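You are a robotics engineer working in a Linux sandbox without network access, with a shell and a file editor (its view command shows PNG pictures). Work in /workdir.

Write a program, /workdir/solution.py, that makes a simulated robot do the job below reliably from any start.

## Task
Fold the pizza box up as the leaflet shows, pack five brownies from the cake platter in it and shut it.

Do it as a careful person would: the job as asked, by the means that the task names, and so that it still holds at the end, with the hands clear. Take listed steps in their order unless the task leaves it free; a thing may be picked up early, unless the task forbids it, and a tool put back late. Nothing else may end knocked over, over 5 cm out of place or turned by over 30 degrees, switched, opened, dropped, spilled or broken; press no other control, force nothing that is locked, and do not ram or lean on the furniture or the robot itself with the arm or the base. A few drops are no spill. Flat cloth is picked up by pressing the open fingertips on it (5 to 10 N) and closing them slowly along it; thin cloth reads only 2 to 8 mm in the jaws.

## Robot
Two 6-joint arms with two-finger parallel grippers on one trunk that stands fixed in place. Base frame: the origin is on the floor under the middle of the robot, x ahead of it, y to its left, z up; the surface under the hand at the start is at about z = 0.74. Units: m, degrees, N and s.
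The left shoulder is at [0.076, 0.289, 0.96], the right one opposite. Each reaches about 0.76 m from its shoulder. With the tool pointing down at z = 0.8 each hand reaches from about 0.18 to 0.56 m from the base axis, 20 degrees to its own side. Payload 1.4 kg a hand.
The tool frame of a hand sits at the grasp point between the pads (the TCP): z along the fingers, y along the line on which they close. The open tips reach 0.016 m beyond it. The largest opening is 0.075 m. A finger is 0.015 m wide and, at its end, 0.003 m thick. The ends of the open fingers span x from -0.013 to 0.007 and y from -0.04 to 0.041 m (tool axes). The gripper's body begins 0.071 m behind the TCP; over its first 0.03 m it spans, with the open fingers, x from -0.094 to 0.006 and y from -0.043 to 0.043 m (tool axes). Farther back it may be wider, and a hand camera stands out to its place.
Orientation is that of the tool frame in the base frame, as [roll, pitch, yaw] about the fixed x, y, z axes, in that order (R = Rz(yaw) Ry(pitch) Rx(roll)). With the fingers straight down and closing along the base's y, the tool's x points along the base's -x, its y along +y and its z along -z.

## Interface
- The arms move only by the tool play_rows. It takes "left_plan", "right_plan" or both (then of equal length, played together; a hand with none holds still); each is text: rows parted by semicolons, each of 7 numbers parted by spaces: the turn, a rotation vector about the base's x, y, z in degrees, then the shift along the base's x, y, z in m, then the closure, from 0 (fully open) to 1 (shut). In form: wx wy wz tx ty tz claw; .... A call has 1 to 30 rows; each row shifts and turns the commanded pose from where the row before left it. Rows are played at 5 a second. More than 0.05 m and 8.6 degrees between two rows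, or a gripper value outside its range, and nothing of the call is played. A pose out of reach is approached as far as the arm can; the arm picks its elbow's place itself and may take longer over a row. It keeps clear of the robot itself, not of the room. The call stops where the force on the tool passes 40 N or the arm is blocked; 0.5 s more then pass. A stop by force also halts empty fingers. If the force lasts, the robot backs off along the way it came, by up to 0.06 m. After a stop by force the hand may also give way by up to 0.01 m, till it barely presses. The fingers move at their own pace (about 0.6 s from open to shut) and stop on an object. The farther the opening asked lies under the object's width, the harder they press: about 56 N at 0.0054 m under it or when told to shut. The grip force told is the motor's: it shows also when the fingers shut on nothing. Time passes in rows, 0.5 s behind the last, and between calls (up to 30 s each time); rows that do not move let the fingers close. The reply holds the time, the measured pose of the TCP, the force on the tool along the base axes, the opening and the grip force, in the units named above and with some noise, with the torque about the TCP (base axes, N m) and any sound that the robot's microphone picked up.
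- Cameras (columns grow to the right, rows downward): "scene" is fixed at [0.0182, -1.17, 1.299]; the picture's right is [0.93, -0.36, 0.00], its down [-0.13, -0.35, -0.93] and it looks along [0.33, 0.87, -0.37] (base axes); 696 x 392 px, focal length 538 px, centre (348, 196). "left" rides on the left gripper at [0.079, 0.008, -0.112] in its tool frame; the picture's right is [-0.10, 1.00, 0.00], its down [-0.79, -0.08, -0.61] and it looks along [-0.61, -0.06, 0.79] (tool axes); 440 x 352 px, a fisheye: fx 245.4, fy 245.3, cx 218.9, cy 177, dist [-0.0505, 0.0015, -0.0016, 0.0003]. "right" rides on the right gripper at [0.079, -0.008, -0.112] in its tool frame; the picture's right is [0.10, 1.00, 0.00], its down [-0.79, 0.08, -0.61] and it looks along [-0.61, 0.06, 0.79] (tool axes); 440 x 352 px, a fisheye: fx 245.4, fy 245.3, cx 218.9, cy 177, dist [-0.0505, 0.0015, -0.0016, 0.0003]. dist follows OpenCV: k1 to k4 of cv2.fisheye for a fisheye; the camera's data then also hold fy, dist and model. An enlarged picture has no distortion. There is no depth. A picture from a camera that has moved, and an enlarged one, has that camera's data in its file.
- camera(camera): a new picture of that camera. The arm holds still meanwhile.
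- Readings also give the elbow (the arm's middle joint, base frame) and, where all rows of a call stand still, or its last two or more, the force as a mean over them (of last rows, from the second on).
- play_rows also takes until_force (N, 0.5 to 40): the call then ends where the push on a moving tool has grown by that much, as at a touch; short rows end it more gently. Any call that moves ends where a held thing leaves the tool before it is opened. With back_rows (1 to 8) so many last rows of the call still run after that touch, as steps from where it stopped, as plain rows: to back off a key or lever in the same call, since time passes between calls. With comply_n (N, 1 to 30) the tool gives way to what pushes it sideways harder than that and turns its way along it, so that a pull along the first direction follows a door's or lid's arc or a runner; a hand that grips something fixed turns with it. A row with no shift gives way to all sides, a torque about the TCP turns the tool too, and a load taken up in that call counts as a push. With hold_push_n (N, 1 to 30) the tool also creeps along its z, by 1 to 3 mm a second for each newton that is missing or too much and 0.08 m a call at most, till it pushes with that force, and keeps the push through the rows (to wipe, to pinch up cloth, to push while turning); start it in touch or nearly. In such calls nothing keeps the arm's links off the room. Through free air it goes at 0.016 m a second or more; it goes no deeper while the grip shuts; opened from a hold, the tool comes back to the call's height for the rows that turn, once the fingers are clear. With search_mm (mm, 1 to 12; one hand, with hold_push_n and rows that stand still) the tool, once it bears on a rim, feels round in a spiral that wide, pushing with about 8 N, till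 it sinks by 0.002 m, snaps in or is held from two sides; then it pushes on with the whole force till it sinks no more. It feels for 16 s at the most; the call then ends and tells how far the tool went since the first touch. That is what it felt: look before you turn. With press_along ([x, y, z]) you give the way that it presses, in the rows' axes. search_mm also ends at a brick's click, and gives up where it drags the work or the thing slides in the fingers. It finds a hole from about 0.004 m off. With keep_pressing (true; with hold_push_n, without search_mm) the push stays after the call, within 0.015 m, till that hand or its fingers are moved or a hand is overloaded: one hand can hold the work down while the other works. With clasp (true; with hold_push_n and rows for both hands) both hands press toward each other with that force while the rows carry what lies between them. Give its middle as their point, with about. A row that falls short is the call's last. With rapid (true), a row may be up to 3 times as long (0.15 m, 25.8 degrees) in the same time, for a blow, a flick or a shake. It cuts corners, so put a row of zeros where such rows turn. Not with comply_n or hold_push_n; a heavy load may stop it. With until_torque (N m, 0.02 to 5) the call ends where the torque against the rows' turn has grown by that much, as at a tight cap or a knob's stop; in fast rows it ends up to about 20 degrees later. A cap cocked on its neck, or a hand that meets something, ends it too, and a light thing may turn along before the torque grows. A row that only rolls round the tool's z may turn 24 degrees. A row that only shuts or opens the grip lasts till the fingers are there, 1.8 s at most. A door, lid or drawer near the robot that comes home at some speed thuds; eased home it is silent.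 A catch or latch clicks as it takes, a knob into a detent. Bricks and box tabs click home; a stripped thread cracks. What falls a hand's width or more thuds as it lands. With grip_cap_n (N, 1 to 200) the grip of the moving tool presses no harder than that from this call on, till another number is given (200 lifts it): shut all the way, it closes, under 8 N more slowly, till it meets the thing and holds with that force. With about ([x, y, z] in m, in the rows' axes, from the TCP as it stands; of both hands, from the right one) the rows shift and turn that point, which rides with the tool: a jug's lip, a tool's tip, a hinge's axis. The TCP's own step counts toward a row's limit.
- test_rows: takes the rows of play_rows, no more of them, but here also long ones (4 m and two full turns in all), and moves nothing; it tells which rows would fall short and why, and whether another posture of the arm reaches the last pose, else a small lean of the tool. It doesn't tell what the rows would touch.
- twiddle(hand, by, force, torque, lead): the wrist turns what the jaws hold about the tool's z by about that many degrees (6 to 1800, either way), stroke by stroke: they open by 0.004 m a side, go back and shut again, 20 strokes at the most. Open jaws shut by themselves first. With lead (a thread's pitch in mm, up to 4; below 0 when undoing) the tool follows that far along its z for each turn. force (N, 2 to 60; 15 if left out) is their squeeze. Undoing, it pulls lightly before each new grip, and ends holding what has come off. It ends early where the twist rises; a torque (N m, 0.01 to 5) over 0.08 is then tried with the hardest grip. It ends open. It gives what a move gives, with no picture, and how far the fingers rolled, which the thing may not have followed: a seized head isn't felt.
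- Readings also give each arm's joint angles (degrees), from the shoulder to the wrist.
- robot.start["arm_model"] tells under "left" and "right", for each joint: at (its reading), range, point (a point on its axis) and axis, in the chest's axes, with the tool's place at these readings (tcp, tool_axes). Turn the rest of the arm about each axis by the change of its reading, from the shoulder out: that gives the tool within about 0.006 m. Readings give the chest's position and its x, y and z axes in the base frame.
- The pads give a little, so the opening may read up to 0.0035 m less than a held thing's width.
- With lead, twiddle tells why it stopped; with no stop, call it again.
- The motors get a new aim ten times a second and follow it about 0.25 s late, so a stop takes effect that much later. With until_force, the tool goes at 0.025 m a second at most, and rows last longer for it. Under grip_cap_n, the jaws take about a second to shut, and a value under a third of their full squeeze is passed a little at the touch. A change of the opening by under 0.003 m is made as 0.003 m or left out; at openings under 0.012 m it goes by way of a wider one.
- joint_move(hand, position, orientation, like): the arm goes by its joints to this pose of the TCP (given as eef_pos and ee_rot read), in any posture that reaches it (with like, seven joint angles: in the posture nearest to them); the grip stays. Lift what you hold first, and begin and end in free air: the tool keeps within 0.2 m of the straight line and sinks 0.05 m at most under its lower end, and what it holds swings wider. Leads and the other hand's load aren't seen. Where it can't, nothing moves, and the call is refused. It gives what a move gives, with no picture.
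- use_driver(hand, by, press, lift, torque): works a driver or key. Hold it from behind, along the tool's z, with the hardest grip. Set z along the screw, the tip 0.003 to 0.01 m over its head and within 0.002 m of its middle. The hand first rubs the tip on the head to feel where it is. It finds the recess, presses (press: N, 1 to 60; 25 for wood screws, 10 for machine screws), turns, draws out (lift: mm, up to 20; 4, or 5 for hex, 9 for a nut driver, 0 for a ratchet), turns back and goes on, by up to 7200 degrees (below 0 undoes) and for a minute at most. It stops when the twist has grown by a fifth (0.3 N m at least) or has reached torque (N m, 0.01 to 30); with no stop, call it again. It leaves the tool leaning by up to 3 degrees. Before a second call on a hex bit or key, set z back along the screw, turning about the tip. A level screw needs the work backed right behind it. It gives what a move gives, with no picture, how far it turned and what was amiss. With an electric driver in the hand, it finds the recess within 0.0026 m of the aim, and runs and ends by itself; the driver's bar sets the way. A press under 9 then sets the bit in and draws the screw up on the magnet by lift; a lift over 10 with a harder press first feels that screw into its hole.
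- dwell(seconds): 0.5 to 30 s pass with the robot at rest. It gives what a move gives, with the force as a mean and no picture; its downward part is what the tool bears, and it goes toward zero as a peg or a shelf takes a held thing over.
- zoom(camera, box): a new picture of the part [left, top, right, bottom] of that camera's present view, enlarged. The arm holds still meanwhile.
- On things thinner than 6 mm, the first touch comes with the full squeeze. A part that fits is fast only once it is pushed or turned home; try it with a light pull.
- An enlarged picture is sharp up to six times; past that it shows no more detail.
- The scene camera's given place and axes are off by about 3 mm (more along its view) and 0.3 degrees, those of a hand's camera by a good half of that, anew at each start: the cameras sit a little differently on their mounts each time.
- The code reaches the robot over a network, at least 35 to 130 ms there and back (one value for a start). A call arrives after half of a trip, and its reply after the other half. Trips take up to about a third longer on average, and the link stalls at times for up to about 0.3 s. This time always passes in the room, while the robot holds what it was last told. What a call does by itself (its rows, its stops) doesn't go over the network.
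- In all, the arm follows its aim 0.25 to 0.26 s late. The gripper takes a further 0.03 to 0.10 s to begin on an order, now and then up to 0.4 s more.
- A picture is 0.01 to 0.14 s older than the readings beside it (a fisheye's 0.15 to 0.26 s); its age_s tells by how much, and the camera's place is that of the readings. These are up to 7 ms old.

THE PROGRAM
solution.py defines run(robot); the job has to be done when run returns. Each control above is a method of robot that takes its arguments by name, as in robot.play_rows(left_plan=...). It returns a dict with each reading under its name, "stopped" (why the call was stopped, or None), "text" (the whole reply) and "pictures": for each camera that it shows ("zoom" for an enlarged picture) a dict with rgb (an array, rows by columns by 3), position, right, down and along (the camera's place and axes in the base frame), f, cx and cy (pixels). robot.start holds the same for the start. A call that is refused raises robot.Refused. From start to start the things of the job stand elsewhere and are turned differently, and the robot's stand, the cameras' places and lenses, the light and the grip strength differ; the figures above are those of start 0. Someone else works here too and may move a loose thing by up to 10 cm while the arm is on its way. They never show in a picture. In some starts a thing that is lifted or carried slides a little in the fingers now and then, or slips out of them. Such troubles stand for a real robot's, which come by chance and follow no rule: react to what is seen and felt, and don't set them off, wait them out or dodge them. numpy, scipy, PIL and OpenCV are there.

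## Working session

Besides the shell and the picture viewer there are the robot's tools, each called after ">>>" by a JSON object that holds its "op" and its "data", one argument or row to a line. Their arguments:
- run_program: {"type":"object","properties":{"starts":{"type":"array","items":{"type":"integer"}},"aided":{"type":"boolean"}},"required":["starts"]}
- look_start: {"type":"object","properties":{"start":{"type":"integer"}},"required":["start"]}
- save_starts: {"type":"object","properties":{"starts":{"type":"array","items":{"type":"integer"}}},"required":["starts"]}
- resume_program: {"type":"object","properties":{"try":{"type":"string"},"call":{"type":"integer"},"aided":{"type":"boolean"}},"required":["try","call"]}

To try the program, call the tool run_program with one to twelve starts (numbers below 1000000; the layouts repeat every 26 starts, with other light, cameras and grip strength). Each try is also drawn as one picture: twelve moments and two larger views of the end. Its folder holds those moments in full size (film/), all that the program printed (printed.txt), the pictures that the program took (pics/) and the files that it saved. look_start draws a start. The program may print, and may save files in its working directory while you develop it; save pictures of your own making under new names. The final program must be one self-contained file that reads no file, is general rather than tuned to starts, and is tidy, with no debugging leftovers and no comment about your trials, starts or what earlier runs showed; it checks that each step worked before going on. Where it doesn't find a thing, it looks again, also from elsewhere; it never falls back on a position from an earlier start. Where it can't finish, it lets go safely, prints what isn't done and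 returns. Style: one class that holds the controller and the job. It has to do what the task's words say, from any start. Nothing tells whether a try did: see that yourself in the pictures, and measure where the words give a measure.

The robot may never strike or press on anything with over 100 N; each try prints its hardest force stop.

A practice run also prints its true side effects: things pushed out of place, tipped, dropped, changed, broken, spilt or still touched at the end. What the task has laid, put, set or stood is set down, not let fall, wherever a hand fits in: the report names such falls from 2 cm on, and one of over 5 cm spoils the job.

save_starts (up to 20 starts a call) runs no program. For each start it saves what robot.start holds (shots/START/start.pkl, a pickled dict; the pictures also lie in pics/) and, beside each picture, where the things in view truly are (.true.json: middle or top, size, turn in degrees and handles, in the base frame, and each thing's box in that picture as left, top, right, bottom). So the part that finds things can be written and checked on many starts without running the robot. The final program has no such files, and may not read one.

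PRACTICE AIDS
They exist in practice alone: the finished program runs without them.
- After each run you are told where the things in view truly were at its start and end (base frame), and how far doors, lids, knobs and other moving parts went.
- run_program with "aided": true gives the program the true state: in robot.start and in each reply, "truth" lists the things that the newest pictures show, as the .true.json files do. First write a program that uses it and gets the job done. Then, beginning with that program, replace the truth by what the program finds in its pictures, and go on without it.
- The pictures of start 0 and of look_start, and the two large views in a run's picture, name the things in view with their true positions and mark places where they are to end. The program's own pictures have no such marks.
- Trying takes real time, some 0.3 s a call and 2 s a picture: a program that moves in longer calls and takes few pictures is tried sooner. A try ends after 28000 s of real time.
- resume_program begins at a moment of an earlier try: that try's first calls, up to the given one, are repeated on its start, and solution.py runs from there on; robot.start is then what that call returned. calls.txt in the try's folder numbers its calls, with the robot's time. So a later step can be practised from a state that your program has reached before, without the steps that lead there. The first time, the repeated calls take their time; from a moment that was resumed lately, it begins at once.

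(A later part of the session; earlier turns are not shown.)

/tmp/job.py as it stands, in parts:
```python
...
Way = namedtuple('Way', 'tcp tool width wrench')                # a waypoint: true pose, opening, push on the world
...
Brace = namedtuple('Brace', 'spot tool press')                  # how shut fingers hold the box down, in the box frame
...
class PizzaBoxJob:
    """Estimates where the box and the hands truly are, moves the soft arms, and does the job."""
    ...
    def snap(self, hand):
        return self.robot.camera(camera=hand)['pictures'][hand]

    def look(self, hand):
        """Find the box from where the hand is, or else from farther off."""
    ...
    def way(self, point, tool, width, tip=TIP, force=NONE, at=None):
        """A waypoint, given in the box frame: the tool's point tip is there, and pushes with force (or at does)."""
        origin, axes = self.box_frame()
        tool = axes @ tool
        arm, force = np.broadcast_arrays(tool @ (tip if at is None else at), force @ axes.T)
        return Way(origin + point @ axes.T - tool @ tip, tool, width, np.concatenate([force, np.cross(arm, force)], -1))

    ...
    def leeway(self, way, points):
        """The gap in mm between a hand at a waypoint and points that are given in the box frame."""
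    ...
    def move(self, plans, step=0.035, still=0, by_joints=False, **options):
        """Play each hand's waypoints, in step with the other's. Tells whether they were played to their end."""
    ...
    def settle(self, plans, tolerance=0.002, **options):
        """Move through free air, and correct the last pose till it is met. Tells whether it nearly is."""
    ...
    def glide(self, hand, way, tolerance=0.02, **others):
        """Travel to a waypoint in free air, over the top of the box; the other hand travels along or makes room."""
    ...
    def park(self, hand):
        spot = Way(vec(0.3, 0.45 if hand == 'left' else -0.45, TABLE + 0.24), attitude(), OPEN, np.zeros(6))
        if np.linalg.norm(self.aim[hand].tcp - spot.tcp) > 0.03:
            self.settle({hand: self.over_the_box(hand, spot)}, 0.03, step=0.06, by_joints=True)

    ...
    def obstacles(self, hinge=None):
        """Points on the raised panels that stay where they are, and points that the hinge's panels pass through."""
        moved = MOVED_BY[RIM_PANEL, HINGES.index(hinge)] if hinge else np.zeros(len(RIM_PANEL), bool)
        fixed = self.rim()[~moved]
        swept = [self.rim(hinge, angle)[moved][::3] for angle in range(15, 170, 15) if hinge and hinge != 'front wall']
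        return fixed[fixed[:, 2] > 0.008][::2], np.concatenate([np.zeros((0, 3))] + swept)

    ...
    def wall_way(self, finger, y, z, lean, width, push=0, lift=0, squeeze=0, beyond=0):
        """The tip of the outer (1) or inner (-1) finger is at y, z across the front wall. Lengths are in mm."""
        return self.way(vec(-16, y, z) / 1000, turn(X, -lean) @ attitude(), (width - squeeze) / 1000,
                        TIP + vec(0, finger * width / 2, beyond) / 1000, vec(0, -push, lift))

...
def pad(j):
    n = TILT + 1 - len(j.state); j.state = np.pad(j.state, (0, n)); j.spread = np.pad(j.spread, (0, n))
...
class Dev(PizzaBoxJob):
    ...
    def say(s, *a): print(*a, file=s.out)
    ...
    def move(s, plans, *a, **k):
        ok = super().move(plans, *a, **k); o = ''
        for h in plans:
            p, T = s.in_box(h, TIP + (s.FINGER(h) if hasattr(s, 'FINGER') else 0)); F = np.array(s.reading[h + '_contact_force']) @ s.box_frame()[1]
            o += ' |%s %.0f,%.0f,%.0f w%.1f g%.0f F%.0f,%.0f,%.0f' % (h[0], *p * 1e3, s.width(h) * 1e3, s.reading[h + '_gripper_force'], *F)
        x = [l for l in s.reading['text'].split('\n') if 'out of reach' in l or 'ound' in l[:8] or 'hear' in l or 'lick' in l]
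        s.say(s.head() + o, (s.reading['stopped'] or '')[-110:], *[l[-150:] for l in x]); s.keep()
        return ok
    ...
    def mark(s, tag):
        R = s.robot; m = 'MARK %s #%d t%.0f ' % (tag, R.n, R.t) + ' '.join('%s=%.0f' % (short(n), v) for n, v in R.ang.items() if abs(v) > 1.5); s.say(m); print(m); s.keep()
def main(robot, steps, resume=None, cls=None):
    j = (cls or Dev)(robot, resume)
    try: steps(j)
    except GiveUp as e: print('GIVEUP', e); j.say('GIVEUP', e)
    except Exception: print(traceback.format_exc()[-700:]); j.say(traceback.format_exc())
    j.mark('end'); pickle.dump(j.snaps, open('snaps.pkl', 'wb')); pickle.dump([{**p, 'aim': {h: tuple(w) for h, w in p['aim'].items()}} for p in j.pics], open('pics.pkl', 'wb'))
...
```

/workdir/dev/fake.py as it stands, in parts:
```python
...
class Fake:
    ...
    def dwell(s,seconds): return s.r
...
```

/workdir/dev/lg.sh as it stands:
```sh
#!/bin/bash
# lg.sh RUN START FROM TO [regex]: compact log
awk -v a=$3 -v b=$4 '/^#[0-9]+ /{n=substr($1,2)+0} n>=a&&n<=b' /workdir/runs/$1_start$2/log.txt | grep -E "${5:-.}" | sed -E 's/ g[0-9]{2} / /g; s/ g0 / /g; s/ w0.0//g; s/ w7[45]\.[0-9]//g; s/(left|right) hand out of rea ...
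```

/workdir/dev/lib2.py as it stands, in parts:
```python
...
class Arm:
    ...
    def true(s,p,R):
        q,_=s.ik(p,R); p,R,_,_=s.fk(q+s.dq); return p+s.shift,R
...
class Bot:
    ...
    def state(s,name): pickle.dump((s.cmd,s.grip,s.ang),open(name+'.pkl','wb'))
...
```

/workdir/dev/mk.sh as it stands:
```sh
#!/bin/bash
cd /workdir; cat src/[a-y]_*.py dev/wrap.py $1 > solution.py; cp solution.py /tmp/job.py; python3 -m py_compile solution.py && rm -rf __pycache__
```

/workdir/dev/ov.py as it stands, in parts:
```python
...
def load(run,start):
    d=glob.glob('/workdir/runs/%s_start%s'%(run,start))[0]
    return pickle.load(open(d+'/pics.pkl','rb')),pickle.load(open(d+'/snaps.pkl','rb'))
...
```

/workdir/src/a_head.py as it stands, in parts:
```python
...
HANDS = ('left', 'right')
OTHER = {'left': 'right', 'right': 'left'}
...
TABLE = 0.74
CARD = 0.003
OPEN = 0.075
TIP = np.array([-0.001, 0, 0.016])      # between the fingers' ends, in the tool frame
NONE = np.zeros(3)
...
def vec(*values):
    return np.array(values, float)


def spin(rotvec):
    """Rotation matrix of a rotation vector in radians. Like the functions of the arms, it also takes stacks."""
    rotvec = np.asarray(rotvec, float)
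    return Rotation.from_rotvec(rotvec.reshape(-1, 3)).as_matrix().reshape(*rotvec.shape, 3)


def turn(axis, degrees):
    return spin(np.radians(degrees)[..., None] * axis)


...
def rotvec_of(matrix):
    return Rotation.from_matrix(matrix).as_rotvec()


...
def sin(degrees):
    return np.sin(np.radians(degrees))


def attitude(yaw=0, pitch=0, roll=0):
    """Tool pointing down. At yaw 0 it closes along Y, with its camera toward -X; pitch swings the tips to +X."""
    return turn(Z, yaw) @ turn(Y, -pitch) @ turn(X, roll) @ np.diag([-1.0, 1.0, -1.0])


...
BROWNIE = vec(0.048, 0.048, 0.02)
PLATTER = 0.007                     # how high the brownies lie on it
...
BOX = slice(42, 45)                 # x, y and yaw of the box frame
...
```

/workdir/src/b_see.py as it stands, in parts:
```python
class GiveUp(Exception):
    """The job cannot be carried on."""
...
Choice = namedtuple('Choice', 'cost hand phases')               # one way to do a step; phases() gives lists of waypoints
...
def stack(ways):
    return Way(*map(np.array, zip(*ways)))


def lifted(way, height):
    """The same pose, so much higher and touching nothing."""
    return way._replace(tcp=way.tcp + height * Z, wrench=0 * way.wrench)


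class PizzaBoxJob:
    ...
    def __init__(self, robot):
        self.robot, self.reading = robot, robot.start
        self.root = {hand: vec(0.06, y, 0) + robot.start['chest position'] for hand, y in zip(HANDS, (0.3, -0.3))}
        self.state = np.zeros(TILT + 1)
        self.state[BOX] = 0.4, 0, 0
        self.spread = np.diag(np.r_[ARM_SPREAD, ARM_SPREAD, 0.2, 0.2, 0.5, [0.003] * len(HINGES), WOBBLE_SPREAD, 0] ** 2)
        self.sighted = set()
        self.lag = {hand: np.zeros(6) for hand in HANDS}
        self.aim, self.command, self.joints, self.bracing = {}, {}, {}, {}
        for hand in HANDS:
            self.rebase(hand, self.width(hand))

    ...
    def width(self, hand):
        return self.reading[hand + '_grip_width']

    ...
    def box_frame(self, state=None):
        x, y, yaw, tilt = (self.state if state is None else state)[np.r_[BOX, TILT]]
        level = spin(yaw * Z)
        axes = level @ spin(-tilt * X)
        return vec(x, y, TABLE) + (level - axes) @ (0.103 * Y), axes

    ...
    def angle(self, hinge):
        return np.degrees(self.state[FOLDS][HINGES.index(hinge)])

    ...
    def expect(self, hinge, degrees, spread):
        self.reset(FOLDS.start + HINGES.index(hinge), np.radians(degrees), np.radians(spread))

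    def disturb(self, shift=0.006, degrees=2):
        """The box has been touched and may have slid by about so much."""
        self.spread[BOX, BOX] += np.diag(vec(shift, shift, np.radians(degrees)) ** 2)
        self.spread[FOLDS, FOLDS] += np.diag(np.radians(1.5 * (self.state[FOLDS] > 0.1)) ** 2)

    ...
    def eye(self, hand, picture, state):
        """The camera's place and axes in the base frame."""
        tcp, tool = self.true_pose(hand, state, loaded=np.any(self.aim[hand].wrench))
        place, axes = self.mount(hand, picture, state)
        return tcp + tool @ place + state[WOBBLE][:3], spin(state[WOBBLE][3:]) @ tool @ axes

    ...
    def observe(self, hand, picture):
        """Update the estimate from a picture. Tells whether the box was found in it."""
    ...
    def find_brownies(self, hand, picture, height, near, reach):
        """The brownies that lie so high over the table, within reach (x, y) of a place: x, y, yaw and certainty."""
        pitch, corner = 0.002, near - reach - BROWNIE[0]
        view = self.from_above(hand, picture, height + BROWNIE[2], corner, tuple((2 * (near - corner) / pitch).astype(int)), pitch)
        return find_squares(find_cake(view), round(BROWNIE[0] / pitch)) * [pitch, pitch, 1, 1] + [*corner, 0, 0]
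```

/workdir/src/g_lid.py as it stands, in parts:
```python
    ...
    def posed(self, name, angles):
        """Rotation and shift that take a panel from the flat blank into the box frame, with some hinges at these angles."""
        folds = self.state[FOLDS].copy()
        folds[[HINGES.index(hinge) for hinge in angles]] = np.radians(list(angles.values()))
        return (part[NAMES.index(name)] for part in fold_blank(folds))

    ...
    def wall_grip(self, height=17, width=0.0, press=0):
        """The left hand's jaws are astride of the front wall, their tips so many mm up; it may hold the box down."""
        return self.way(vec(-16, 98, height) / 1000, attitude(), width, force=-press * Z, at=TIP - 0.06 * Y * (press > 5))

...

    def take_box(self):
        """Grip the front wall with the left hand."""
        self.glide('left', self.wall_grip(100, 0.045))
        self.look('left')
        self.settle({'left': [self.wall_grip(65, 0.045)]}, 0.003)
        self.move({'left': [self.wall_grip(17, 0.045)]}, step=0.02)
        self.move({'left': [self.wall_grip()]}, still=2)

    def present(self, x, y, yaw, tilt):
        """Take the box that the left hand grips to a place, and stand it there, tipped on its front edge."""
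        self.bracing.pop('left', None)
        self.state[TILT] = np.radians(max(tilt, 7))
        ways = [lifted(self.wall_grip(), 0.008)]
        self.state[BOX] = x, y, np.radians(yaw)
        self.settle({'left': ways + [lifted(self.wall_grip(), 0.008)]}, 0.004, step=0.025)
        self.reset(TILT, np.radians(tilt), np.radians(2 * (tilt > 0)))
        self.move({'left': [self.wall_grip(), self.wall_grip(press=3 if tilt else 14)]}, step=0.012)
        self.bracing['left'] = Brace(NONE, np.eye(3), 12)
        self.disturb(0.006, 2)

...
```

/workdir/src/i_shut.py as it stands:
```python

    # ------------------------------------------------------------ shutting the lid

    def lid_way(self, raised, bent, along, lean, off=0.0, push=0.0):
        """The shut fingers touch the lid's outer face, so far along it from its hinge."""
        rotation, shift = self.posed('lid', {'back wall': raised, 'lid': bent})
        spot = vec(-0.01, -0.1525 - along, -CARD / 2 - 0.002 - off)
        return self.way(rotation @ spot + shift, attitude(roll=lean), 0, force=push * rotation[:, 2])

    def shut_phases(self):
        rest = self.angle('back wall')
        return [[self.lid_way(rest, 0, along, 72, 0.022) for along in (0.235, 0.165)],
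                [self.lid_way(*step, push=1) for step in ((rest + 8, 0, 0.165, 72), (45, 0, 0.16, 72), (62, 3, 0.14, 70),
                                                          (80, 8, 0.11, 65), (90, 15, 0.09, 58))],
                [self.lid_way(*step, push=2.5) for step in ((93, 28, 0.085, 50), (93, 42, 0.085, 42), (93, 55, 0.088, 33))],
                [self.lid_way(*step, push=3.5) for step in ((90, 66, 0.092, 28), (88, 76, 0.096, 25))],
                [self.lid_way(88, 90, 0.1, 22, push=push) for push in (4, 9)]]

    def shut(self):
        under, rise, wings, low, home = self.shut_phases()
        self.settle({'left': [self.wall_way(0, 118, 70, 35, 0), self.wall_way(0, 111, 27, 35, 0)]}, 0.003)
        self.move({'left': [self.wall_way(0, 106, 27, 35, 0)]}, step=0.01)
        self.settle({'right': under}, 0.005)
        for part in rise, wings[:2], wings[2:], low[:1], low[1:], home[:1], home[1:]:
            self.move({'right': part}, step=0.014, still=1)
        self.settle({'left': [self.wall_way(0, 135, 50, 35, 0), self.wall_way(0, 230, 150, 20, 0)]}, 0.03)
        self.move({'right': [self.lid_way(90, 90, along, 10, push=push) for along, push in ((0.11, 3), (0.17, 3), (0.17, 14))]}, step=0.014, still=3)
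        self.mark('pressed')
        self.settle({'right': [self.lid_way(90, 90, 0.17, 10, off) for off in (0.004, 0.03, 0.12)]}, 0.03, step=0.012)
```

```bash
cd /workdir; W=170 dev/lg.sh 052 1 312 345; cat > /tmp/t.py <<'E'
import sys,pickle,glob; sys.path.insert(0,'/tmp'); sys.path.insert(0,'/workdir/dev')
from job import *
def at_call(run,start,call):
    S=pickle.load(open(glob.glob('/workdir/runs/%s_start%s'%(run,start))[0]+'/snaps.pkl','rb'))
    d=min((pickle.loads(v) for v in S.values()),key=lambda d:abs(d['n']-call))
    j=PizzaBoxJob.__new__(PizzaBoxJob); j.__dict__.update(d); j.aim={h:Way(*w) for h,w in d['aim'].items()}; j.bracing={h:Brace(*w) for h,w in d['bracing'].items()}; pad(j); return j
E
tail -60 runs/052_start1/solution.py | head -70 | grep -n "" | sed -n 28,60p
```

```text
#312 peer SEE r ok 0.66 121 est 351,142,7.8 FW~89(90)±2 WT~86(86)±3 IW~92(95)±4 BW~23(25)±1 FL~61(63)±2 fS~88(89)±1 fFE~87(90)±3 fBE~93(95)±7 fW~84(86)±4 nS~88(89)±2 nFE~
#313 squeeze |r 3,-297,102 F-0,0,1 
#315 recover B367,157,9.0 tilt3 FL=170 L=-2 |l -11,113,15 w8.6 F-0,-1,4 
#316 squeeze B366,158,9.0 tilt3 FL=171 |r 8,-203,180 w8.1 g2 F3,0,1 
#316 squeeze |r 8,-203,180 w8.1 g2 F3,0,1 
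#317 squeeze FL=172 L=4 |r 8,-203,181 w5.7 F1,1,1 
#318 squeeze B364,157,8.0 tilt4 FL=97 L=-7 |r -33,-356,121 F1,0,-0 
MARK flap #318 IW=95 WT=86 FW=90 fFE=90 nFE=90 BW=25 L=-7 nBE=96 fBE=95 FL=97 fW=86 fS=89 nS=89 nW=86
#319 steps |r -43,-447,182 w18.4 F-1,1,-0 OOR 4 0.033
#320 steps |r -42,-448,181 F-1,1,-0 OOR 4 0.017
#321 steps |r -42,-448,181 F-1,1,0 OOR 4 0.018
#322 present B373,135,1.0 tilt4 |l -12,109,24 w8.6 F-1,1,-0 
#323 present B367,125,0.0 tilt6 |l -17,99,25 w8.6 F-0,1,-1 
#324 present B366,125,0.0 |l -16,102,14 w8.4 F1,-1,12 
#325 steps B367,122,0.0 |l -17,95,99 w39.7 F-1,-0,-1 
#326 steps SEE r ok 0.93 250 est 354,119,-0.5 FW~90(90)±2 WT~84(85)±4 IW~92(94)±4 BW~19(25)±1 L~-2(-7)±1 FL~91(97)±6 fS~89(89)±1 fFE~86(90)±3 fBE~93(95)±7 fW~86(86)±2 nS~
MARK ready #326 IW=94 WT=85 FW=90 fFE=90 nFE=90 BW=25 L=-7 nBE=95 fBE=95 FL=97 fW=86 fS=89 nS=89 nW=86
#327 shut |l -16,111,28 F-0,-0,-1 
#328 shut |l -17,107,26 F-0,-0,1 
#329 shut L=-8 |r -18,-312,49 F1,-1,-0 
#330 shut |r -9,-315,50 F-1,-1,-1 
#331 shut B367,121,0.0 tilt26 BW=74 L=-3 |r -9,-83,142 F-2,-2,1 
#332 shut B368,141,-1.0 tilt17 BW=91 nBE=98 fBE=98 |r -8,-61,110 F-1,-8,4 
#333 shut B367,145,-1.0 tilt9 nBE=102 fBE=102 |r -10,-69,82 F-1,-11,3 
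#334 shut B366,145,-2.0 tilt4 nBE=106 L=4 fBE=106 |r -12,-74,66 F-1,-11,2 
#335 shut B366,146,-2.0 nBE=110 L=13 fBE=110 |r -12,-76,53 F0,-11,2 
#336 shut nBE=112 L=17 fBE=112 |r -13,-76,53 F-1,-14,10 
#337 shut |r -12,-74,53 F2,-11,16 
#338 shut B281,338,30.0 L=0 BW=44 fBE=95 nBE=96 WT=84 |l -16,232,149 F1,-0,-1 
#339 shut B222,424,33.0 FL=99 BW=37 |r -30,25,3 F-2,-0,3 
MARK pressed #339 IW=95 WT=84 FW=90 fFE=90 nFE=90 BW=37 nBE=95 fBE=95 FL=99 fW=86 fS=89 nS=89 nW=85
#340 shut B222,426,33.0 FL=98 BW=40 |r -34,31,153 F2,1,-1 
#341 shut B223,428,34.0 BW=42 |r -29,42,165 F-0,-1,-1 
#342 shut B222,431,33.0 BW=41 |r -31,40,159 F1,0,0 
MARK shut #342 IW=95 WT=84 FW=90 fFE=90 nFE=90 BW=41 nBE=95 fBE=94 FL=97 fW=86 fS=89 nS=89 nW=85
#343 steps B222,432,33.0 SEE r FAIL 0.29 54 anew est 354,119,-0.5 FW~90(90)±2 WT~84(84)±4 IW~92(95)±4 BW~19(41)±1 L~-2(-0)±1 FL~91(97)±6 fS~89(89)±1 fFE~86(90)±3 fBE~93(9
#345 steps B222,436,32.0 BW=38 SEE r FAIL 0.16 27 anew est 354,119,-0.5 FW~90(90)±2 WT~84(84)±4 IW~92(95)±4 BW~19(38)±1 L~-2(-1)±1 FL~91(97)±6 fS~89(89)±1 fFE~86(90)±3 fB
MARK end #345 IW=95 WT=84 FW=90 fFE=90 nFE=90 BW=38 nBE=95 fBE=94 FL=97 fW=86 fS=89 nS=89 nW=85
28:    def survey(s):
29:        br = s.robot.br; super().survey(); br = br or s.robot.br
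30:        if not hasattr(s, 'platter_edge'): s.platter_edge = np.mean([t['centre'][0] for t in br]) - 0.036 + s.state[BOX][0] - s.robot.box[0]
31:    def mark(s, tag):
32:        R = s.robot; m = 'MARK %s #%d t%.0f ' % (tag, R.n, R.t) + ' '.join('%s=%.0f' % (short(n), v) for n, v in R.ang.items() if abs(v) > 1.5); s.say(m); print(m); s.keep()
33:def main(robot, steps, resume=None, cls=None):
34:    j = (cls or Dev)(robot, resume)
35:    try: steps(j)
36:    except GiveUp as e: print('GIVEUP', e); j.say('GIVEUP', e)
37:    except Exception: print(traceback.format_exc()[-700:]); j.say(traceback.format_exc())
38:    j.mark('end'); pickle.dump(j.snaps, open('snaps.pkl', 'wb')); pickle.dump([{**p, 'aim': {h: tuple(w) for h, w in p['aim'].items()}} for p in j.pics], open('pics.pkl', 'wb'))
39:def need(j,h,lo):
40:    j.mark(h)
41:    if j.robot.ang.get(h,0)<lo and not os.path.exists('/tmp/dry/on'): raise GiveUp(h)
42:def away(j,y=-0.24): j.settle({'right':[Way(vec(0.33,y,1.06),attitude(roll=45),OPEN,np.zeros(6))]},0.03,step=0.05)
43:def steps(j):
44:    j.expect('back wall',26,7.9); j.expect('lid',-1,2)
45:    j.settle({'right':[Way(vec(0.36,-0.2,1.06),j.aim['right'].tool,OPEN,np.zeros(6))]},0.03,step=0.05)
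46:    j.present(0.355,0.3,-22,14)
47:    j.twist('far wing',28,168); j.mark('far')
48:    j.settle({'right':[lifted(j.aim['right'],0.02)._replace(tcp=vec(0.29,-0.08,1.05))]},0.03,step=0.05)
49:    j.present(0.355,0.25,-10,13)
50:    j.twist('near wing',30,168); need(j,'near wing',70)
51:    away(j)
52:    j.present(0.355,0.14,8,6)
53:    j.twist('flap',20,123); j.mark('flap')
54:    j.squeeze('flap',60); need(j,'flap',85)
55:    j.settle({'right':[Way(vec(0.36,-0.33,1.0),attitude(roll=55),0,np.zeros(6))]},0.03,step=0.05)
56:    j.present(0.355,0.12,0,0)
57:    j.bracing.clear(); j.settle({'left':[j.wall_grip(),j.wall_grip(17,0.04),j.wall_grip(100,0.04)]},0.03,step=0.02)
58:    j.expect('back wall',24,7); j.observe('right',j.snap('right')); j.mark('ready')
59:    j.shut(); j.mark('shut'); j.observe('right',j.snap('right')); j.robot.dwell(seconds=10); j.observe('right',j.snap('right'))
60:def run(robot): main(robot,steps,'050')
```

```bash
cd /workdir; cat > src/h_pack.py <<'E'

    # ------------------------------------------------------------ packing the brownies

    # Two columns of slots: X, the Y where a brownie comes down, and the Y that it is then moved up to.
    SLOTS = [(x, *ys) for ys in ((-0.04, -0.058), (0.018, -0.005), (0.056, 0.048)) for x in (0.04, -0.04)]
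    GENTLE = 3.5

    def easiest(self, choices):
        """The choice whose waypoints are best within reach and clear of the box, or None if none will do."""
        rim, best = self.obstacles()[0], (-20, None)
        for choice in sorted(choices, key=lambda choice: choice.cost):
            if 12 - choice.cost > best[0]:
                ways = stack(choice.phases())
                margin = min(self.margin(choice.hand, ways).min(), self.leeway(ways, rim).min())
                best = max(best, (min(margin, 12, 3 * margin) - choice.cost, choice), key=lambda entry: entry[0])
        return best[1]

    @staticmethod
    def astride(spot, heading, pitch, short, width, up=0.0):
        """The jaws are astride of a brownie that stands on spot, their tips so far short of its middle."""
        tool = attitude(heading, pitch)
        tip = spot + (up + 0.001 + 0.007 * sin(pitch)) * Z - short * turn(Z, heading)[:, 0]
        return Way(tip - tool @ TIP, tool, width, np.zeros(6))

    def pick_ways(self, heading, pitch, short, spot):
        """Waypoints to look at a brownie from higher up and from close by, to stand astride of it and to lift it."""
        at = partial(self.astride, spot, heading, pitch, short)
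        return [at(0.07, 0.11), at(0.07, 0.04), at(0.07), at(0, 0.075)]

    def place_ways(self, heading, pitch, short, slot):
        """Waypoints to bring a brownie over a slot, down, up to its neighbour, to let go and to come away."""
        origin, axes = self.box_frame()
        down, home = (origin + axes @ vec(slot[0], y, CARD) for y in slot[1:])
        return [self.astride(spot, heading + np.degrees(self.state[BOX][2]), pitch, short, width, up) for spot, width, up in (
            (down, 0.047, 0.075), (down, 0.047, 0.003), (home, 0.047, 0.002), (home, 0.047, -0.001), (home, 0.062, 0), (home, 0.062, 0.08))]

    def spot_brownie(self, hand, near, reach):
        """Look for the brownie that is nearest to a spot: its spot and yaw, and how its spot shifts with its height."""
        picture = self.snap(hand)
        found = self.find_brownies(hand, picture, near[2] - TABLE, near[:2], vec(reach, reach))
        found = found[(found[:, 3] > 0.6) & ~self.is_packed(found)]
        if not len(found):
            return None
        x, y, yaw, _ = found[np.linalg.norm(found[:, :2] - near[:2], axis=1).argmin()]
        ray = self.eye(hand, picture, self.state)[0] - vec(x, y, near[2] + BROWNIE[2])
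        return vec(x, y, near[2]), yaw, ray / ray[2]

    def pick(self, spot, yaw):
        """Lift the brownie that is near a spot. Tells which hand holds it and how, or None."""
        for _ in range(3):
            turns = (0,) if spot[0] > self.platter_edge else (0, 90, -90)
            choice = self.easiest([
                Choice(0.12 * pitch + 0.4 * abs(skew) + 500 * short + 0.01 * abs(quarter), hand,
                       partial(self.pick_ways, yaw + quarter + skew, pitch, short, spot))
                for hand, quarter, skew, pitch, short in product(HANDS, turns, (0, 8, -8), range(14, 57, 6), (0, 0.009))])
            if not choice:
                return None
            hand, grip = choice.hand, choice.phases.args[:3]
            self.park(OTHER[hand])
            self.glide(hand, choice.phases()[0], 0.01)
            first = self.spot_brownie(hand, spot, 0.12)
            if not first:
                return None
            planned, (spot, yaw, slope) = vec(*spot[:2], yaw / 400), first
            if np.abs(planned - [*spot[:2], yaw / 400]).max() > 0.03:
                continue
            self.settle({hand: self.pick_ways(*grip, spot)[1:2]}, 0.004)
            second = self.spot_brownie(hand, spot, 0.04)
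            if not second or np.linalg.norm(second[0] - spot) > 0.015:
                continue
            parallax = second[2] - slope
            spot = second[0] + second[2] * np.clip(parallax @ (spot - second[0]) / (parallax @ parallax + 0.1), -0.008, 0.008)
            _, close, around, up = self.pick_ways(*grip, spot)
            self.settle({hand: [close]}, 0.003)
            self.move({hand: [around]}, step=0.015, still=1)
            self.move({hand: [around._replace(width=0)]}, step=0.1, still=3, grip_cap_n=self.GENTLE)
            if not self.holds(hand):
                self.move({hand: [around]}, still=2)
                up = up._replace(width=OPEN)
            self.move({hand: [up]}, step=0.025)
            if self.holds(hand):
                return hand, *grip[1:]
        return None

    def holds(self, hand):
        return abs(self.width(hand) - BROWNIE[0]) < 0.007

    def carry(self, hand, way):
        """Take what the hand holds to a waypoint, as low as the box lets it."""
        start, rim = self.aim[hand], self.obstacles()[0]
        tools = spin(np.linspace(0, 1, 12)[:, None] * rotvec_of(way.tool @ start.tool.T)) @ start.tool
        for height in np.arange(0, 0.13, 0.02):
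            if self.leeway(Way(np.linspace(start.tcp, way.tcp, 12) + height * Z, tools, 0.06, None), rim).min() > 18:
                break
        self.settle({hand: [lifted(start, height), lifted(way, height), way][:3 if height else 2]}, 0.003)

    def place(self, hand, picked, short, slot):
        """Set the brownie that a hand holds, picked at some pitch, down in a slot."""
        choice = self.easiest([Choice(0.2 * abs(pitch - picked) + 0.1 * pitch, hand, partial(self.place_ways, heading, pitch, short, slot))
                               for heading, pitch in product((90, -90), range(0, 46, 5))])
        if not choice:
            raise GiveUp('the box is out of reach')
        self.carry(hand, choice.phases()[0]._replace(width=0))
        self.observe(hand, self.snap(hand))
        *ways, released, away = choice.phases()
        above, down, *home = (way._replace(width=0) for way in ways)
        if self.holds(hand) and self.settle({hand: [above]}, 0.003):
            self.move({hand: [down]}, step=0.02, still=1)
            self.move({hand: home}, step=0.01, still=1)
            self.move({hand: [released]}, step=0.1, still=2)
        self.move({hand: [away]})
        self.disturb(0.002, 0.5)

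    def on_floor(self, brownies):
        """Where brownies (rows that begin with x, y) are in the box frame."""
        origin, axes = self.box_frame()
        return (brownies[:, :2] - origin[:2]) @ axes[:2, :2]

    def is_packed(self, brownies):
        """Which brownies lie in one of the box's columns, clear of where the lid's wings and flap go."""
        across, along = self.on_floor(brownies).T
        return (np.abs(np.abs(across) - 0.042) < 0.02) & (np.abs(along + 0.008) < 0.069)

    def look_in(self, hand):
        """The brownies that are seen in the box."""
        choice = self.easiest([Choice(0.1 * pitch + 2 * np.linalg.norm(rotvec_of(attitude(heading) @ self.aim[hand].tool.T)), hand,
                                      lambda tool=attitude(heading, pitch): [self.way(NONE, tool, OPEN, 0.21 * Z)])
                               for heading, pitch in product((90, 45, 0, -45, -90), (0, 10, 20, 30))])
        self.glide(hand, choice.phases()[0])
        found = self.find_brownies(hand, self.look(hand), CARD, self.state[BOX][:2], vec(0.11, 0.11))
        return found[np.abs(self.on_floor(found)).max(1) < 0.085]

    def note_brownies(self, hand, picture):
        """Add the brownies that a picture shows outside the box's columns to those that are known."""
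        for brownie in self.find_brownies(hand, picture, PLATTER, vec(0.48, 0), vec(0.3, 0.42)):
            if brownie[3] > 0.6 and not self.is_packed(brownie[None])[0]:
                self.loose = [known for known in self.loose if np.linalg.norm(known[:2] - brownie[:2]) > 0.042] + [brownie]

    def seek_brownies(self):
        """Look over the platter and the table with both hands."""
        self.loose = []
        for hand, side in zip(HANDS, (1, -1)):
            self.park(OTHER[hand])
            for x, pitch in ((self.platter_edge - 0.17, 35), (0.36, 0)):
                self.glide(hand, Way(vec(min(x, 0.48), 0.1 * side, TABLE + 0.24), attitude(-10 * side, pitch), OPEN, np.zeros(6)))
                self.note_brownies(hand, self.snap(hand))

    def pack(self):
        """Bring brownies into the box till five are seen in it."""
        inside = np.zeros((0, 4))
        for _ in range(9):
            taken = self.on_floor(inside)
            free = [slot for slot in self.SLOTS if np.all(np.any(np.abs(taken - slot[:2]) > (0.062, 0.046), 1))]
            astray = inside[~self.is_packed(inside)]
            if not self.loose and not len(astray):
                self.seek_brownies()
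            self.loose.sort(key=lambda brownie: -brownie[1])
            if not free or not (self.loose or len(astray)):
                break
            x, y, yaw, _ = astray[0] if len(astray) else self.loose.pop()
            held = self.pick(vec(x, y, TABLE + (PLATTER if x > self.platter_edge else 0.002)), yaw)
            if held:
                self.place(*held, free[0])
            inside = self.look_in(held[0] if held else 'left' if y > 0 else 'right')
            self.say('inside', self.on_floor(inside) * 1000, inside[:, 2:] * [1, 10])
            if len(inside) >= 5 and self.is_packed(inside).all():
                return
        if len(inside) < 5:
            raise GiveUp('only %d brownies are in the box' % len(inside))
E
python3 - <<'E'
s=open('/workdir/src/g_lid.py').read()
old=s[s.index('    def take_box(self):'):s.index('    def present(')]
new='''    def take_box(self, height=17, opening=0.045):
        """Grip the front wall with the left hand."""
        self.glide('left', self.wall_grip(100, opening))
        self.look('left')
        self.settle({'left': [self.wall_grip(65, opening)]}, 0.003)
        self.move({'left': [self.wall_grip(height, opening)]}, step=0.02)
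        self.move({'left': [self.wall_grip(height)]}, still=2, grip_cap_n=200)

    def leave_box(self, height=17, opening=0.04):
        self.bracing.clear()
        self.settle({'left': [self.wall_grip(height), self.wall_grip(height, opening), self.wall_grip(75, opening)]}, 0.03, step=0.02)

'''
s=s.replace(old,new); open('/workdir/src/g_lid.py','w').write(s)
open('/workdir/src/i_shut.py','w').write('''
    # ------------------------------------------------------------ shutting the lid

    def lid_way(self, across, pitch, raised, bent, along, lean, off=0.0, push=0.0):
        """The shut fingers touch the lid's outer face, so far along it from its hinge."""
        rotation, shift = self.posed('lid', {'back wall': raised, 'lid': bent})
        spot = vec(across, -0.1525 - along, -CARD / 2 - 0.002 - off)
        return self.way(rotation @ spot + shift, turn(Y, -pitch) @ attitude(roll=lean), 0,
                        force=push * (rotation[:, 2] + 0.5 * rotation[:, 1] * (bent < 60)))

    def shut_phases(self, across, pitch):
        rest, at = self.angle('back wall'), partial(self.lid_way, across, pitch)
        return [[at(rest, 0, along, 72, 0.022) for along in (0.235, 0.165)],
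                [at(*step, push=1) for step in ((rest + 8, 0, 0.165, 72), (45, 0, 0.165, 72), (62, 3, 0.16, 70),
                                                (80, 8, 0.15, 68), (92, 17, 0.14, 64))],
                [at(90, 9, 0.14, 64, push=0.5)],
                [at(*step, push=2) for step in ((92, 28, 0.13, 58), (92, 42, 0.12, 50), (92, 55, 0.11, 40))],
                [at(*step, push=3) for step in ((90, 66, 0.105, 32), (88, 76, 0.1, 27))],
                [at(88, 90, 0.1, 22, push=push) for push in (4, 8)],
                [at(90, 90, along, 18, push=push) for along, push in ((0.11, 3), (0.17, 3), (0.17, 14))],
                [at(90, 90, 0.17, 18, off) for off in (0.004, 0.03, 0.12)]]

    def shut(self):
        choice = self.easiest([Choice(60 * abs(across) + 0.1 * pitch, 'right', lambda grip=(across, pitch): [
            phase[-1] for phase in self.shut_phases(*grip)] + self.shut_phases(*grip)[0]) for across, pitch in product((0, 0.025, 0.05, -0.03), (0, 12, 24))], False)
        grip = choice.phases.__defaults__[0]
        self.say('shut', grip)
        self.park('right')
        self.take_box(28, 0.03)
        self.move({'left': [self.wall_grip(28, press=12)]}, step=0.012)
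        self.bracing['left'] = Brace(NONE, np.eye(3), 12)
        under, rise, ease, wings, low, home, press, away = self.shut_phases(*grip)
        self.glide('right', lifted(under[0]._replace(tcp=under[0].tcp - 0.04 * Y), 0.12))
        self.settle({'right': [under[0]._replace(tcp=under[0].tcp - 0.04 * Y)] + under}, 0.005)
        self.move({'right': rise}, step=0.016, still=1)
        self.mark('risen')
        self.move({'right': ease}, step=0.014, still=1)
        self.leave_box(28, 0.03)
        self.settle({'left': [self.wall_way(0, 125, 70, 35, 0), self.wall_way(0, 112, 27, 35, 0)]}, 0.003)
        self.move({'left': [self.wall_way(0, 106, 27, 35, 0)]}, step=0.01)
        self.mark('backstop')
        for part in wings[:1], wings[1:2], wings[2:], low[:1], low[1:], home[:1], home[1:]:
            self.move({'right': part}, step=0.014, still=1)
            if self.robot.tilt > 8:
                raise GiveUp('tipped')
        self.mark('home')
        self.settle({'left': [self.wall_way(0, 135, 50, 35, 0), self.wall_way(0, 230, 150, 20, 0)]}, 0.03)
        self.move({'right': press}, step=0.014, still=3)
        self.mark('pressed')
        self.settle({'right': away}, 0.03, step=0.012)
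''')
s=open('/workdir/src/h_pack.py').read()
s=s.replace('''    def easiest(self, choices):''','''    def easiest(self, choices, clear=True):''').replace("self.leeway(ways, rim).min())\n                best","self.leeway(ways, rim).min() if clear else np.inf)\n                best")
open('/workdir/src/h_pack.py','w').write(s)
s=open('/workdir/src/b_see.py').read()
s=s.replace("self.sighted = set()\n","self.sighted, self.loose = set(), []\n")
open('/workdir/src/b_see.py','w').write(s)
E
cat > /tmp/e.py <<'E'
def brs(j): j.say('TRUE', *[(np.array(t['centre'])*1000).round().tolist()+[t['yaw'],t['tilt']] for t in j.robot.br])
_pl=Dev.place
def place(s,*a):
    brs(s); s.say('place',a); _pl(s,*a); brs(s)
Dev.place=place
_sp=Dev.spot_brownie
def sp(s,*a):
    r=_sp(s,*a); s.say('spot',r and (r[0]*1000,r[1],r[2])); s.pics.append(dict(n=s.robot.n,hand=a[0],pic=s.robot.last['pictures'][a[0]] if hasattr(s.robot,'last') else None,aim={})); return r
Dev.spot_brownie=sp
def steps(j):
    j.loose=[]
    j.present(max(0.27,j.platter_edge-0.265),0.1,0,0); j.leave_box()
    j.expect('back wall',24,7)
    j.pack(); j.mark('packed'); brs(j)
    j.shut(); j.mark('shut'); j.observe('right',j.snap('right')); j.robot.dwell(seconds=10); j.observe('right',j.snap('right'))
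def run(robot): main(robot,steps,'052')
E
dev/mk.sh /tmp/e.py
cat > /tmp/u.py <<'E'
from t import *
import time
j=at_call('052',1,326); j.loose=[]
for bx in (.515,.565,.615,.665,.715):
    j.platter_edge=bx-0.036; j.state[BOX]=max(0.27,bx-0.3),0.1,0
    o='%.3f'%bx; t=time.process_time()
    for y in (-0.3,-0.15,-0.05,0,0.05,0.2):
        spot=vec(bx,y,TABLE+PLATTER)
        c=j.easiest([Choice(0.12 * pitch + 0.4 * abs(skew) + 500 * short, hand,partial(j.pick_ways, skew, pitch, short, spot))
                for hand, skew, pitch, short in product(HANDS, (0, 8, -8), range(14, 57, 6), (0, 0.009))])
        if c:
            w=stack(c.phases()); o+=' |%s%s m%.0f l%.0f'%(c.hand[0],c.phases.args[:3],j.margin(c.hand,w).min(),j.leeway(w,j.obstacles()[0]).min())
        else: o+=' |None'
    print(o.replace(', ',','),'%.1f'%(time.process_time()-t))
    o='   '
    for hand in HANDS:
      for slot in j.SLOTS:
        picked=max(14,(bx-0.515)*220+10)
        c=j.easiest([Choice(0.2 * abs(pitch - picked) + 0.1 * pitch, hand, partial(j.place_ways, heading, pitch, 0, slot)) for heading, pitch in product((90, -90), range(0, 46, 5))])
        w=stack(c.phases()); o+=' |%s%d,%d m%.0f l%.0f'%(c.hand[0],*c.phases.args[:2],j.margin(c.hand,w).min(),j.leeway(w,j.obstacles()[0]).min())
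    print(o)
    o='   shut'
    for g in product((0,0.025,0.05,-0.03),(0,12,24)):
        o+=' %s:%.0f'%(g,j.margin('right',stack(sum(j.shut_phases(*g),[]))).min())
    print(o.replace(', ',','), 'left', j.margin('left',stack([j.wall_grip(28,press=12),j.wall_grip(100),j.wall_way(0, 106, 27, 35, 0)])))
E
cd /tmp; python3 u.py
```

```text
0.515 |r(0,14,0) m40 l58 |r(0,14,0) m35 l22 |r(0,20,0) m32 l24 |l(0,26,0) m22 l19 |l(0,20,0) m26 l34 |l(0,14,0) m35 l50 0.1
    |l-90,15 m50 l12 |l-90,15 m9 l13 |l-90,15 m48 l12 |l-90,15 m9 l13 |l-90,15 m43 l12 |l-90,15 m10 l13 |r90,15 m48 l12 |r90,15 m0 l13 |r90,15 m40 l12 |r90,25 m2 l12 |r90,15 m21 l12 |r90,25 m1 l12
   shut (0,0):-4 (0,12):-18 (0,24):-37 (0.025,0):13 (0.025,12):-10 (0.025,24):-35 (0.05,0):1 (0.05,12):13 (0.05,24):-11 (-0.03,0):-34 (-0.03,12):-40 (-0.03,24):-40 left [15.8 43.2 -6.5]
0.565 |r(0,14,0) m26 l93 |r(0,20,0) m29 l55 |r(0,26,0) m15 l54 |r(0,32,0) m12 l45 |l(0,32,0) m33 l45 |l(0,20,0) m35 l71 0.1
    |l-90,20 m50 l12 |l-90,20 m10 l12 |l-90,20 m44 l12 |l-90,20 m10 l12 |l-90,20 m40 l12 |l-90,20 m10 l13 |r90,20 m50 l12 |r90,25 m3 l7 |r90,20 m49 l12 |r90,25 m2 l12 |r90,20 m38 l12 |r90,25 m1 l12
   shut (0,0):-4 (0,12):-18 (0,24):-37 (0.025,0):13 (0.025,12):-10 (0.025,24):-35 (0.05,0):1 (0.05,12):13 (0.05,24):-11 (-0.03,0):-34 (-0.03,12):-40 (-0.03,24):-40 left [15.8 43.2 -6.5]
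0.615 |r(0,26,0) m32 l74 |r(0,32,0) m35 l31 |r(0,38,0) m22 l28 |l(0,44,0) m13 l17 |l(0,38,0) m16 l34 |l(0,26,0) m15 l63 0.1
    |l-90,20 m50 l12 |l-90,25 m42 l12 |l-90,20 m50 l12 |l-90,25 m34 l12 |l-90,20 m50 l12 |l-90,20 m32 l13 |r90,20 m50 l12 |r90,20 m47 l12 |r90,20 m41 l12 |r90,25 m47 l12 |r90,25 m36 l11 |r90,25 m45 l12
   shut (0,0):4 (0,12):8 (0,24):-16 (0.025,0):-10 (0.025,12):13 (0.025,24):9 (0.05,0):-25 (0.05,12):4 (0.05,24):8 (-0.03,0):11 (-0.03,12):-18 (-0.03,24):-37 left [40.6 41.7 31.4]
0.665 |r(0,38,0) m36 l54 |r(0,38,0) m16 l24 |r(0,50,0) m26 l15 |l(0,56,0) m16 l9 |l(0,50,0) m20 l15 |l(0,38,0) m21 l34 0.2
    |l-90,20 m46 l12 |l-90,25 m50 l12 |l-90,20 m47 l12 |l-90,35 m40 l11 |l-90,20 m47 l12 |l-90,20 m44 l13 |r90,20 m42 l12 |r90,20 m50 l12 |r90,20 m15 l12 |r90,35 m50 l11 |r90,30 m23 l6 |r90,25 m44 l12
   shut (0,0):-25 (0,12):4 (0,24):8 (0.025,0):-41 (0.025,12):-10 (0.025,24):7 (0.05,0):-57 (0.05,12):-25 (0.05,24):6 (-0.03,0):-10 (-0.03,12):13 (-0.03,24):4 left [39.4 38.3 50. ]
0.715 |r(0,44,0) m15 l52 |r(0,50,0) m18 l14 |r(8,56,0) m12 l12 |None |l(-8,56,0) m6 l13 |l(0,50,0) m24 l10 0.6
    |l-90,20 m39 l12 |l-90,25 m50 l12 |l-90,20 m40 l12 |l-90,35 m50 l11 |l-90,20 m40 l12 |l-90,20 m50 l13 |r90,20 m18 l12 |r90,20 m47 l12 |r90,30 m13 l11 |r90,35 m50 l11 |r90,35 m5 l-2 |r90,25 m24 l12
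   shut (0,0):-57 (0,12):-25 (0,24):6 (0.025,0):-74 (0.025,12):-41 (0.025,24):-10 (0.05,0):-92 (0.05,12):-57 (0.05,24):-22 (-0.03,0):-38 (-0.03,12):-10 (-0.03,24):7 left [37.7 33.3 50. ]
```

```bash
cd /tmp; cat > /tmp/u.py <<'E'
from t import *
import time,json
def truth(n):
    out={}
    for f in glob.glob('/workdir/shots/%d/**/*.true.json'%(n%26),recursive=True):
        for t in json.load(open(f))['things']:
            if t['name']=='brownie': out[round(t['centre'][1],2)]=t['centre']
    return np.array(sorted(out.values(),key=lambda c:c[1]))
j=at_call('052',1,326); j.loose=[]; j.state[:42]=0
for n in (6,8,22,13,4,7,10,21,23,24,25):
    T=truth(n); bx=T[:,0].mean()
    j.platter_edge=bx-0.036; j.state[BOX]=max(0.29,bx-0.31),0.12,0
    o='%d %.3f'%(n,bx); t=time.process_time()
    for y in T[:,1]:
        spot=vec(bx,y,TABLE+PLATTER)
        c=j.easiest([Choice(0.12 * pitch + 0.4 * abs(skew) + 500 * short, hand,partial(j.pick_ways, skew, pitch, short, spot))
                for hand, skew, pitch, short in product(HANDS, (0, 7, -7,14,-14), range(8, 57, 6), (0, 0.009))])
        if c:
            w=stack(c.phases()); o+=' |%.2f %s%s m%.0f l%.0f'%(y,c.hand[0],c.phases.args[:3],j.margin(c.hand,w).min(),j.leeway(w,j.obstacles()[0]).min())
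        else: o+=' |%.2f None'%y
    print(o.replace(', ',','),'%.1f'%(time.process_time()-t))
E
python3 u.py
```

```text
6 0.515 |-0.25 r(0,8,0) m25 l38 |-0.17 r(0,8,0) m21 l14 |-0.10 r(-7,14,0) m24 l13 |-0.02 l(0,26,0) m14 l21 |0.06 l(0,20,0) m33 l32 0.1
8 0.515 |-0.25 r(0,8,0) m25 l38 |-0.17 r(0,8,0) m21 l14 |-0.10 r(-7,14,0) m24 l13 |-0.02 l(0,26,0) m14 l21 |0.06 l(0,20,0) m33 l32 0.1
22 0.515 |-0.20 r(0,8,0) m22 l14 |-0.12 r(0,8,0) m11 l18 |-0.04 r(0,20,0) m26 l11 |0.03 l(0,20,0) m20 l32 |0.11 l(0,14,0) m27 l45 0.1
13 0.715 |-0.25 r(0,50,0) m33 l32 |-0.17 r(0,50,0) m20 l24 |-0.10 r(0,56,0) m18 l22 |-0.02 r(14,56,0.009) m6 l15 |0.06 l(-7,56,0) m11 l20 0.7
4 0.665 |-0.10 r(0,44,0) m20 l29 |-0.02 r(0,56,0) m30 l20 |0.06 l(0,50,0) m24 l23 |0.13 l(0,44,0) m31 l27 |0.21 l(0,38,0) m25 l42 0.3
7 0.665 |-0.10 r(0,44,0) m20 l29 |-0.02 r(0,56,0) m30 l20 |0.06 l(0,50,0) m24 l23 |0.13 l(0,44,0) m31 l27 |0.21 l(0,38,0) m25 l42 0.3
10 0.665 |-0.15 r(0,38,0) m11 l35 |-0.07 r(0,50,0) m32 l23 |0.01 l(0,56,0) m21 l19 |0.08 l(0,44,0) m13 l27 |0.16 l(0,38,0) m14 l42 0.3
21 0.665 |-0.25 r(0,38,0) m30 l41 |-0.17 r(0,38,0) m17 l35 |-0.10 r(0,44,0) m18 l29 |-0.02 r(0,56,0) m27 l20 |0.06 l(0,50,0) m27 l23 0.3
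23 0.665 |-0.10 r(0,44,0) m20 l29 |-0.02 r(0,56,0) m30 l20 |0.06 l(0,50,0) m24 l23 |0.13 l(0,44,0) m31 l27 |0.21 l(0,38,0) m25 l42 0.3
24 0.665 |-0.25 r(0,38,0) m30 l41 |-0.17 r(0,38,0) m17 l35 |-0.10 r(0,44,0) m18 l29 |-0.02 r(0,56,0) m27 l20 |0.06 l(0,50,0) m27 l23 0.3
25 0.665 |-0.30 r(0,38,0) m33 l76 |-0.22 r(0,38,0) m27 l36 |-0.14 r(0,44,0) m35 l27 |-0.07 r(0,50,0) m30 l23 |0.01 l(0,56,0) m23 l19 0.3
```

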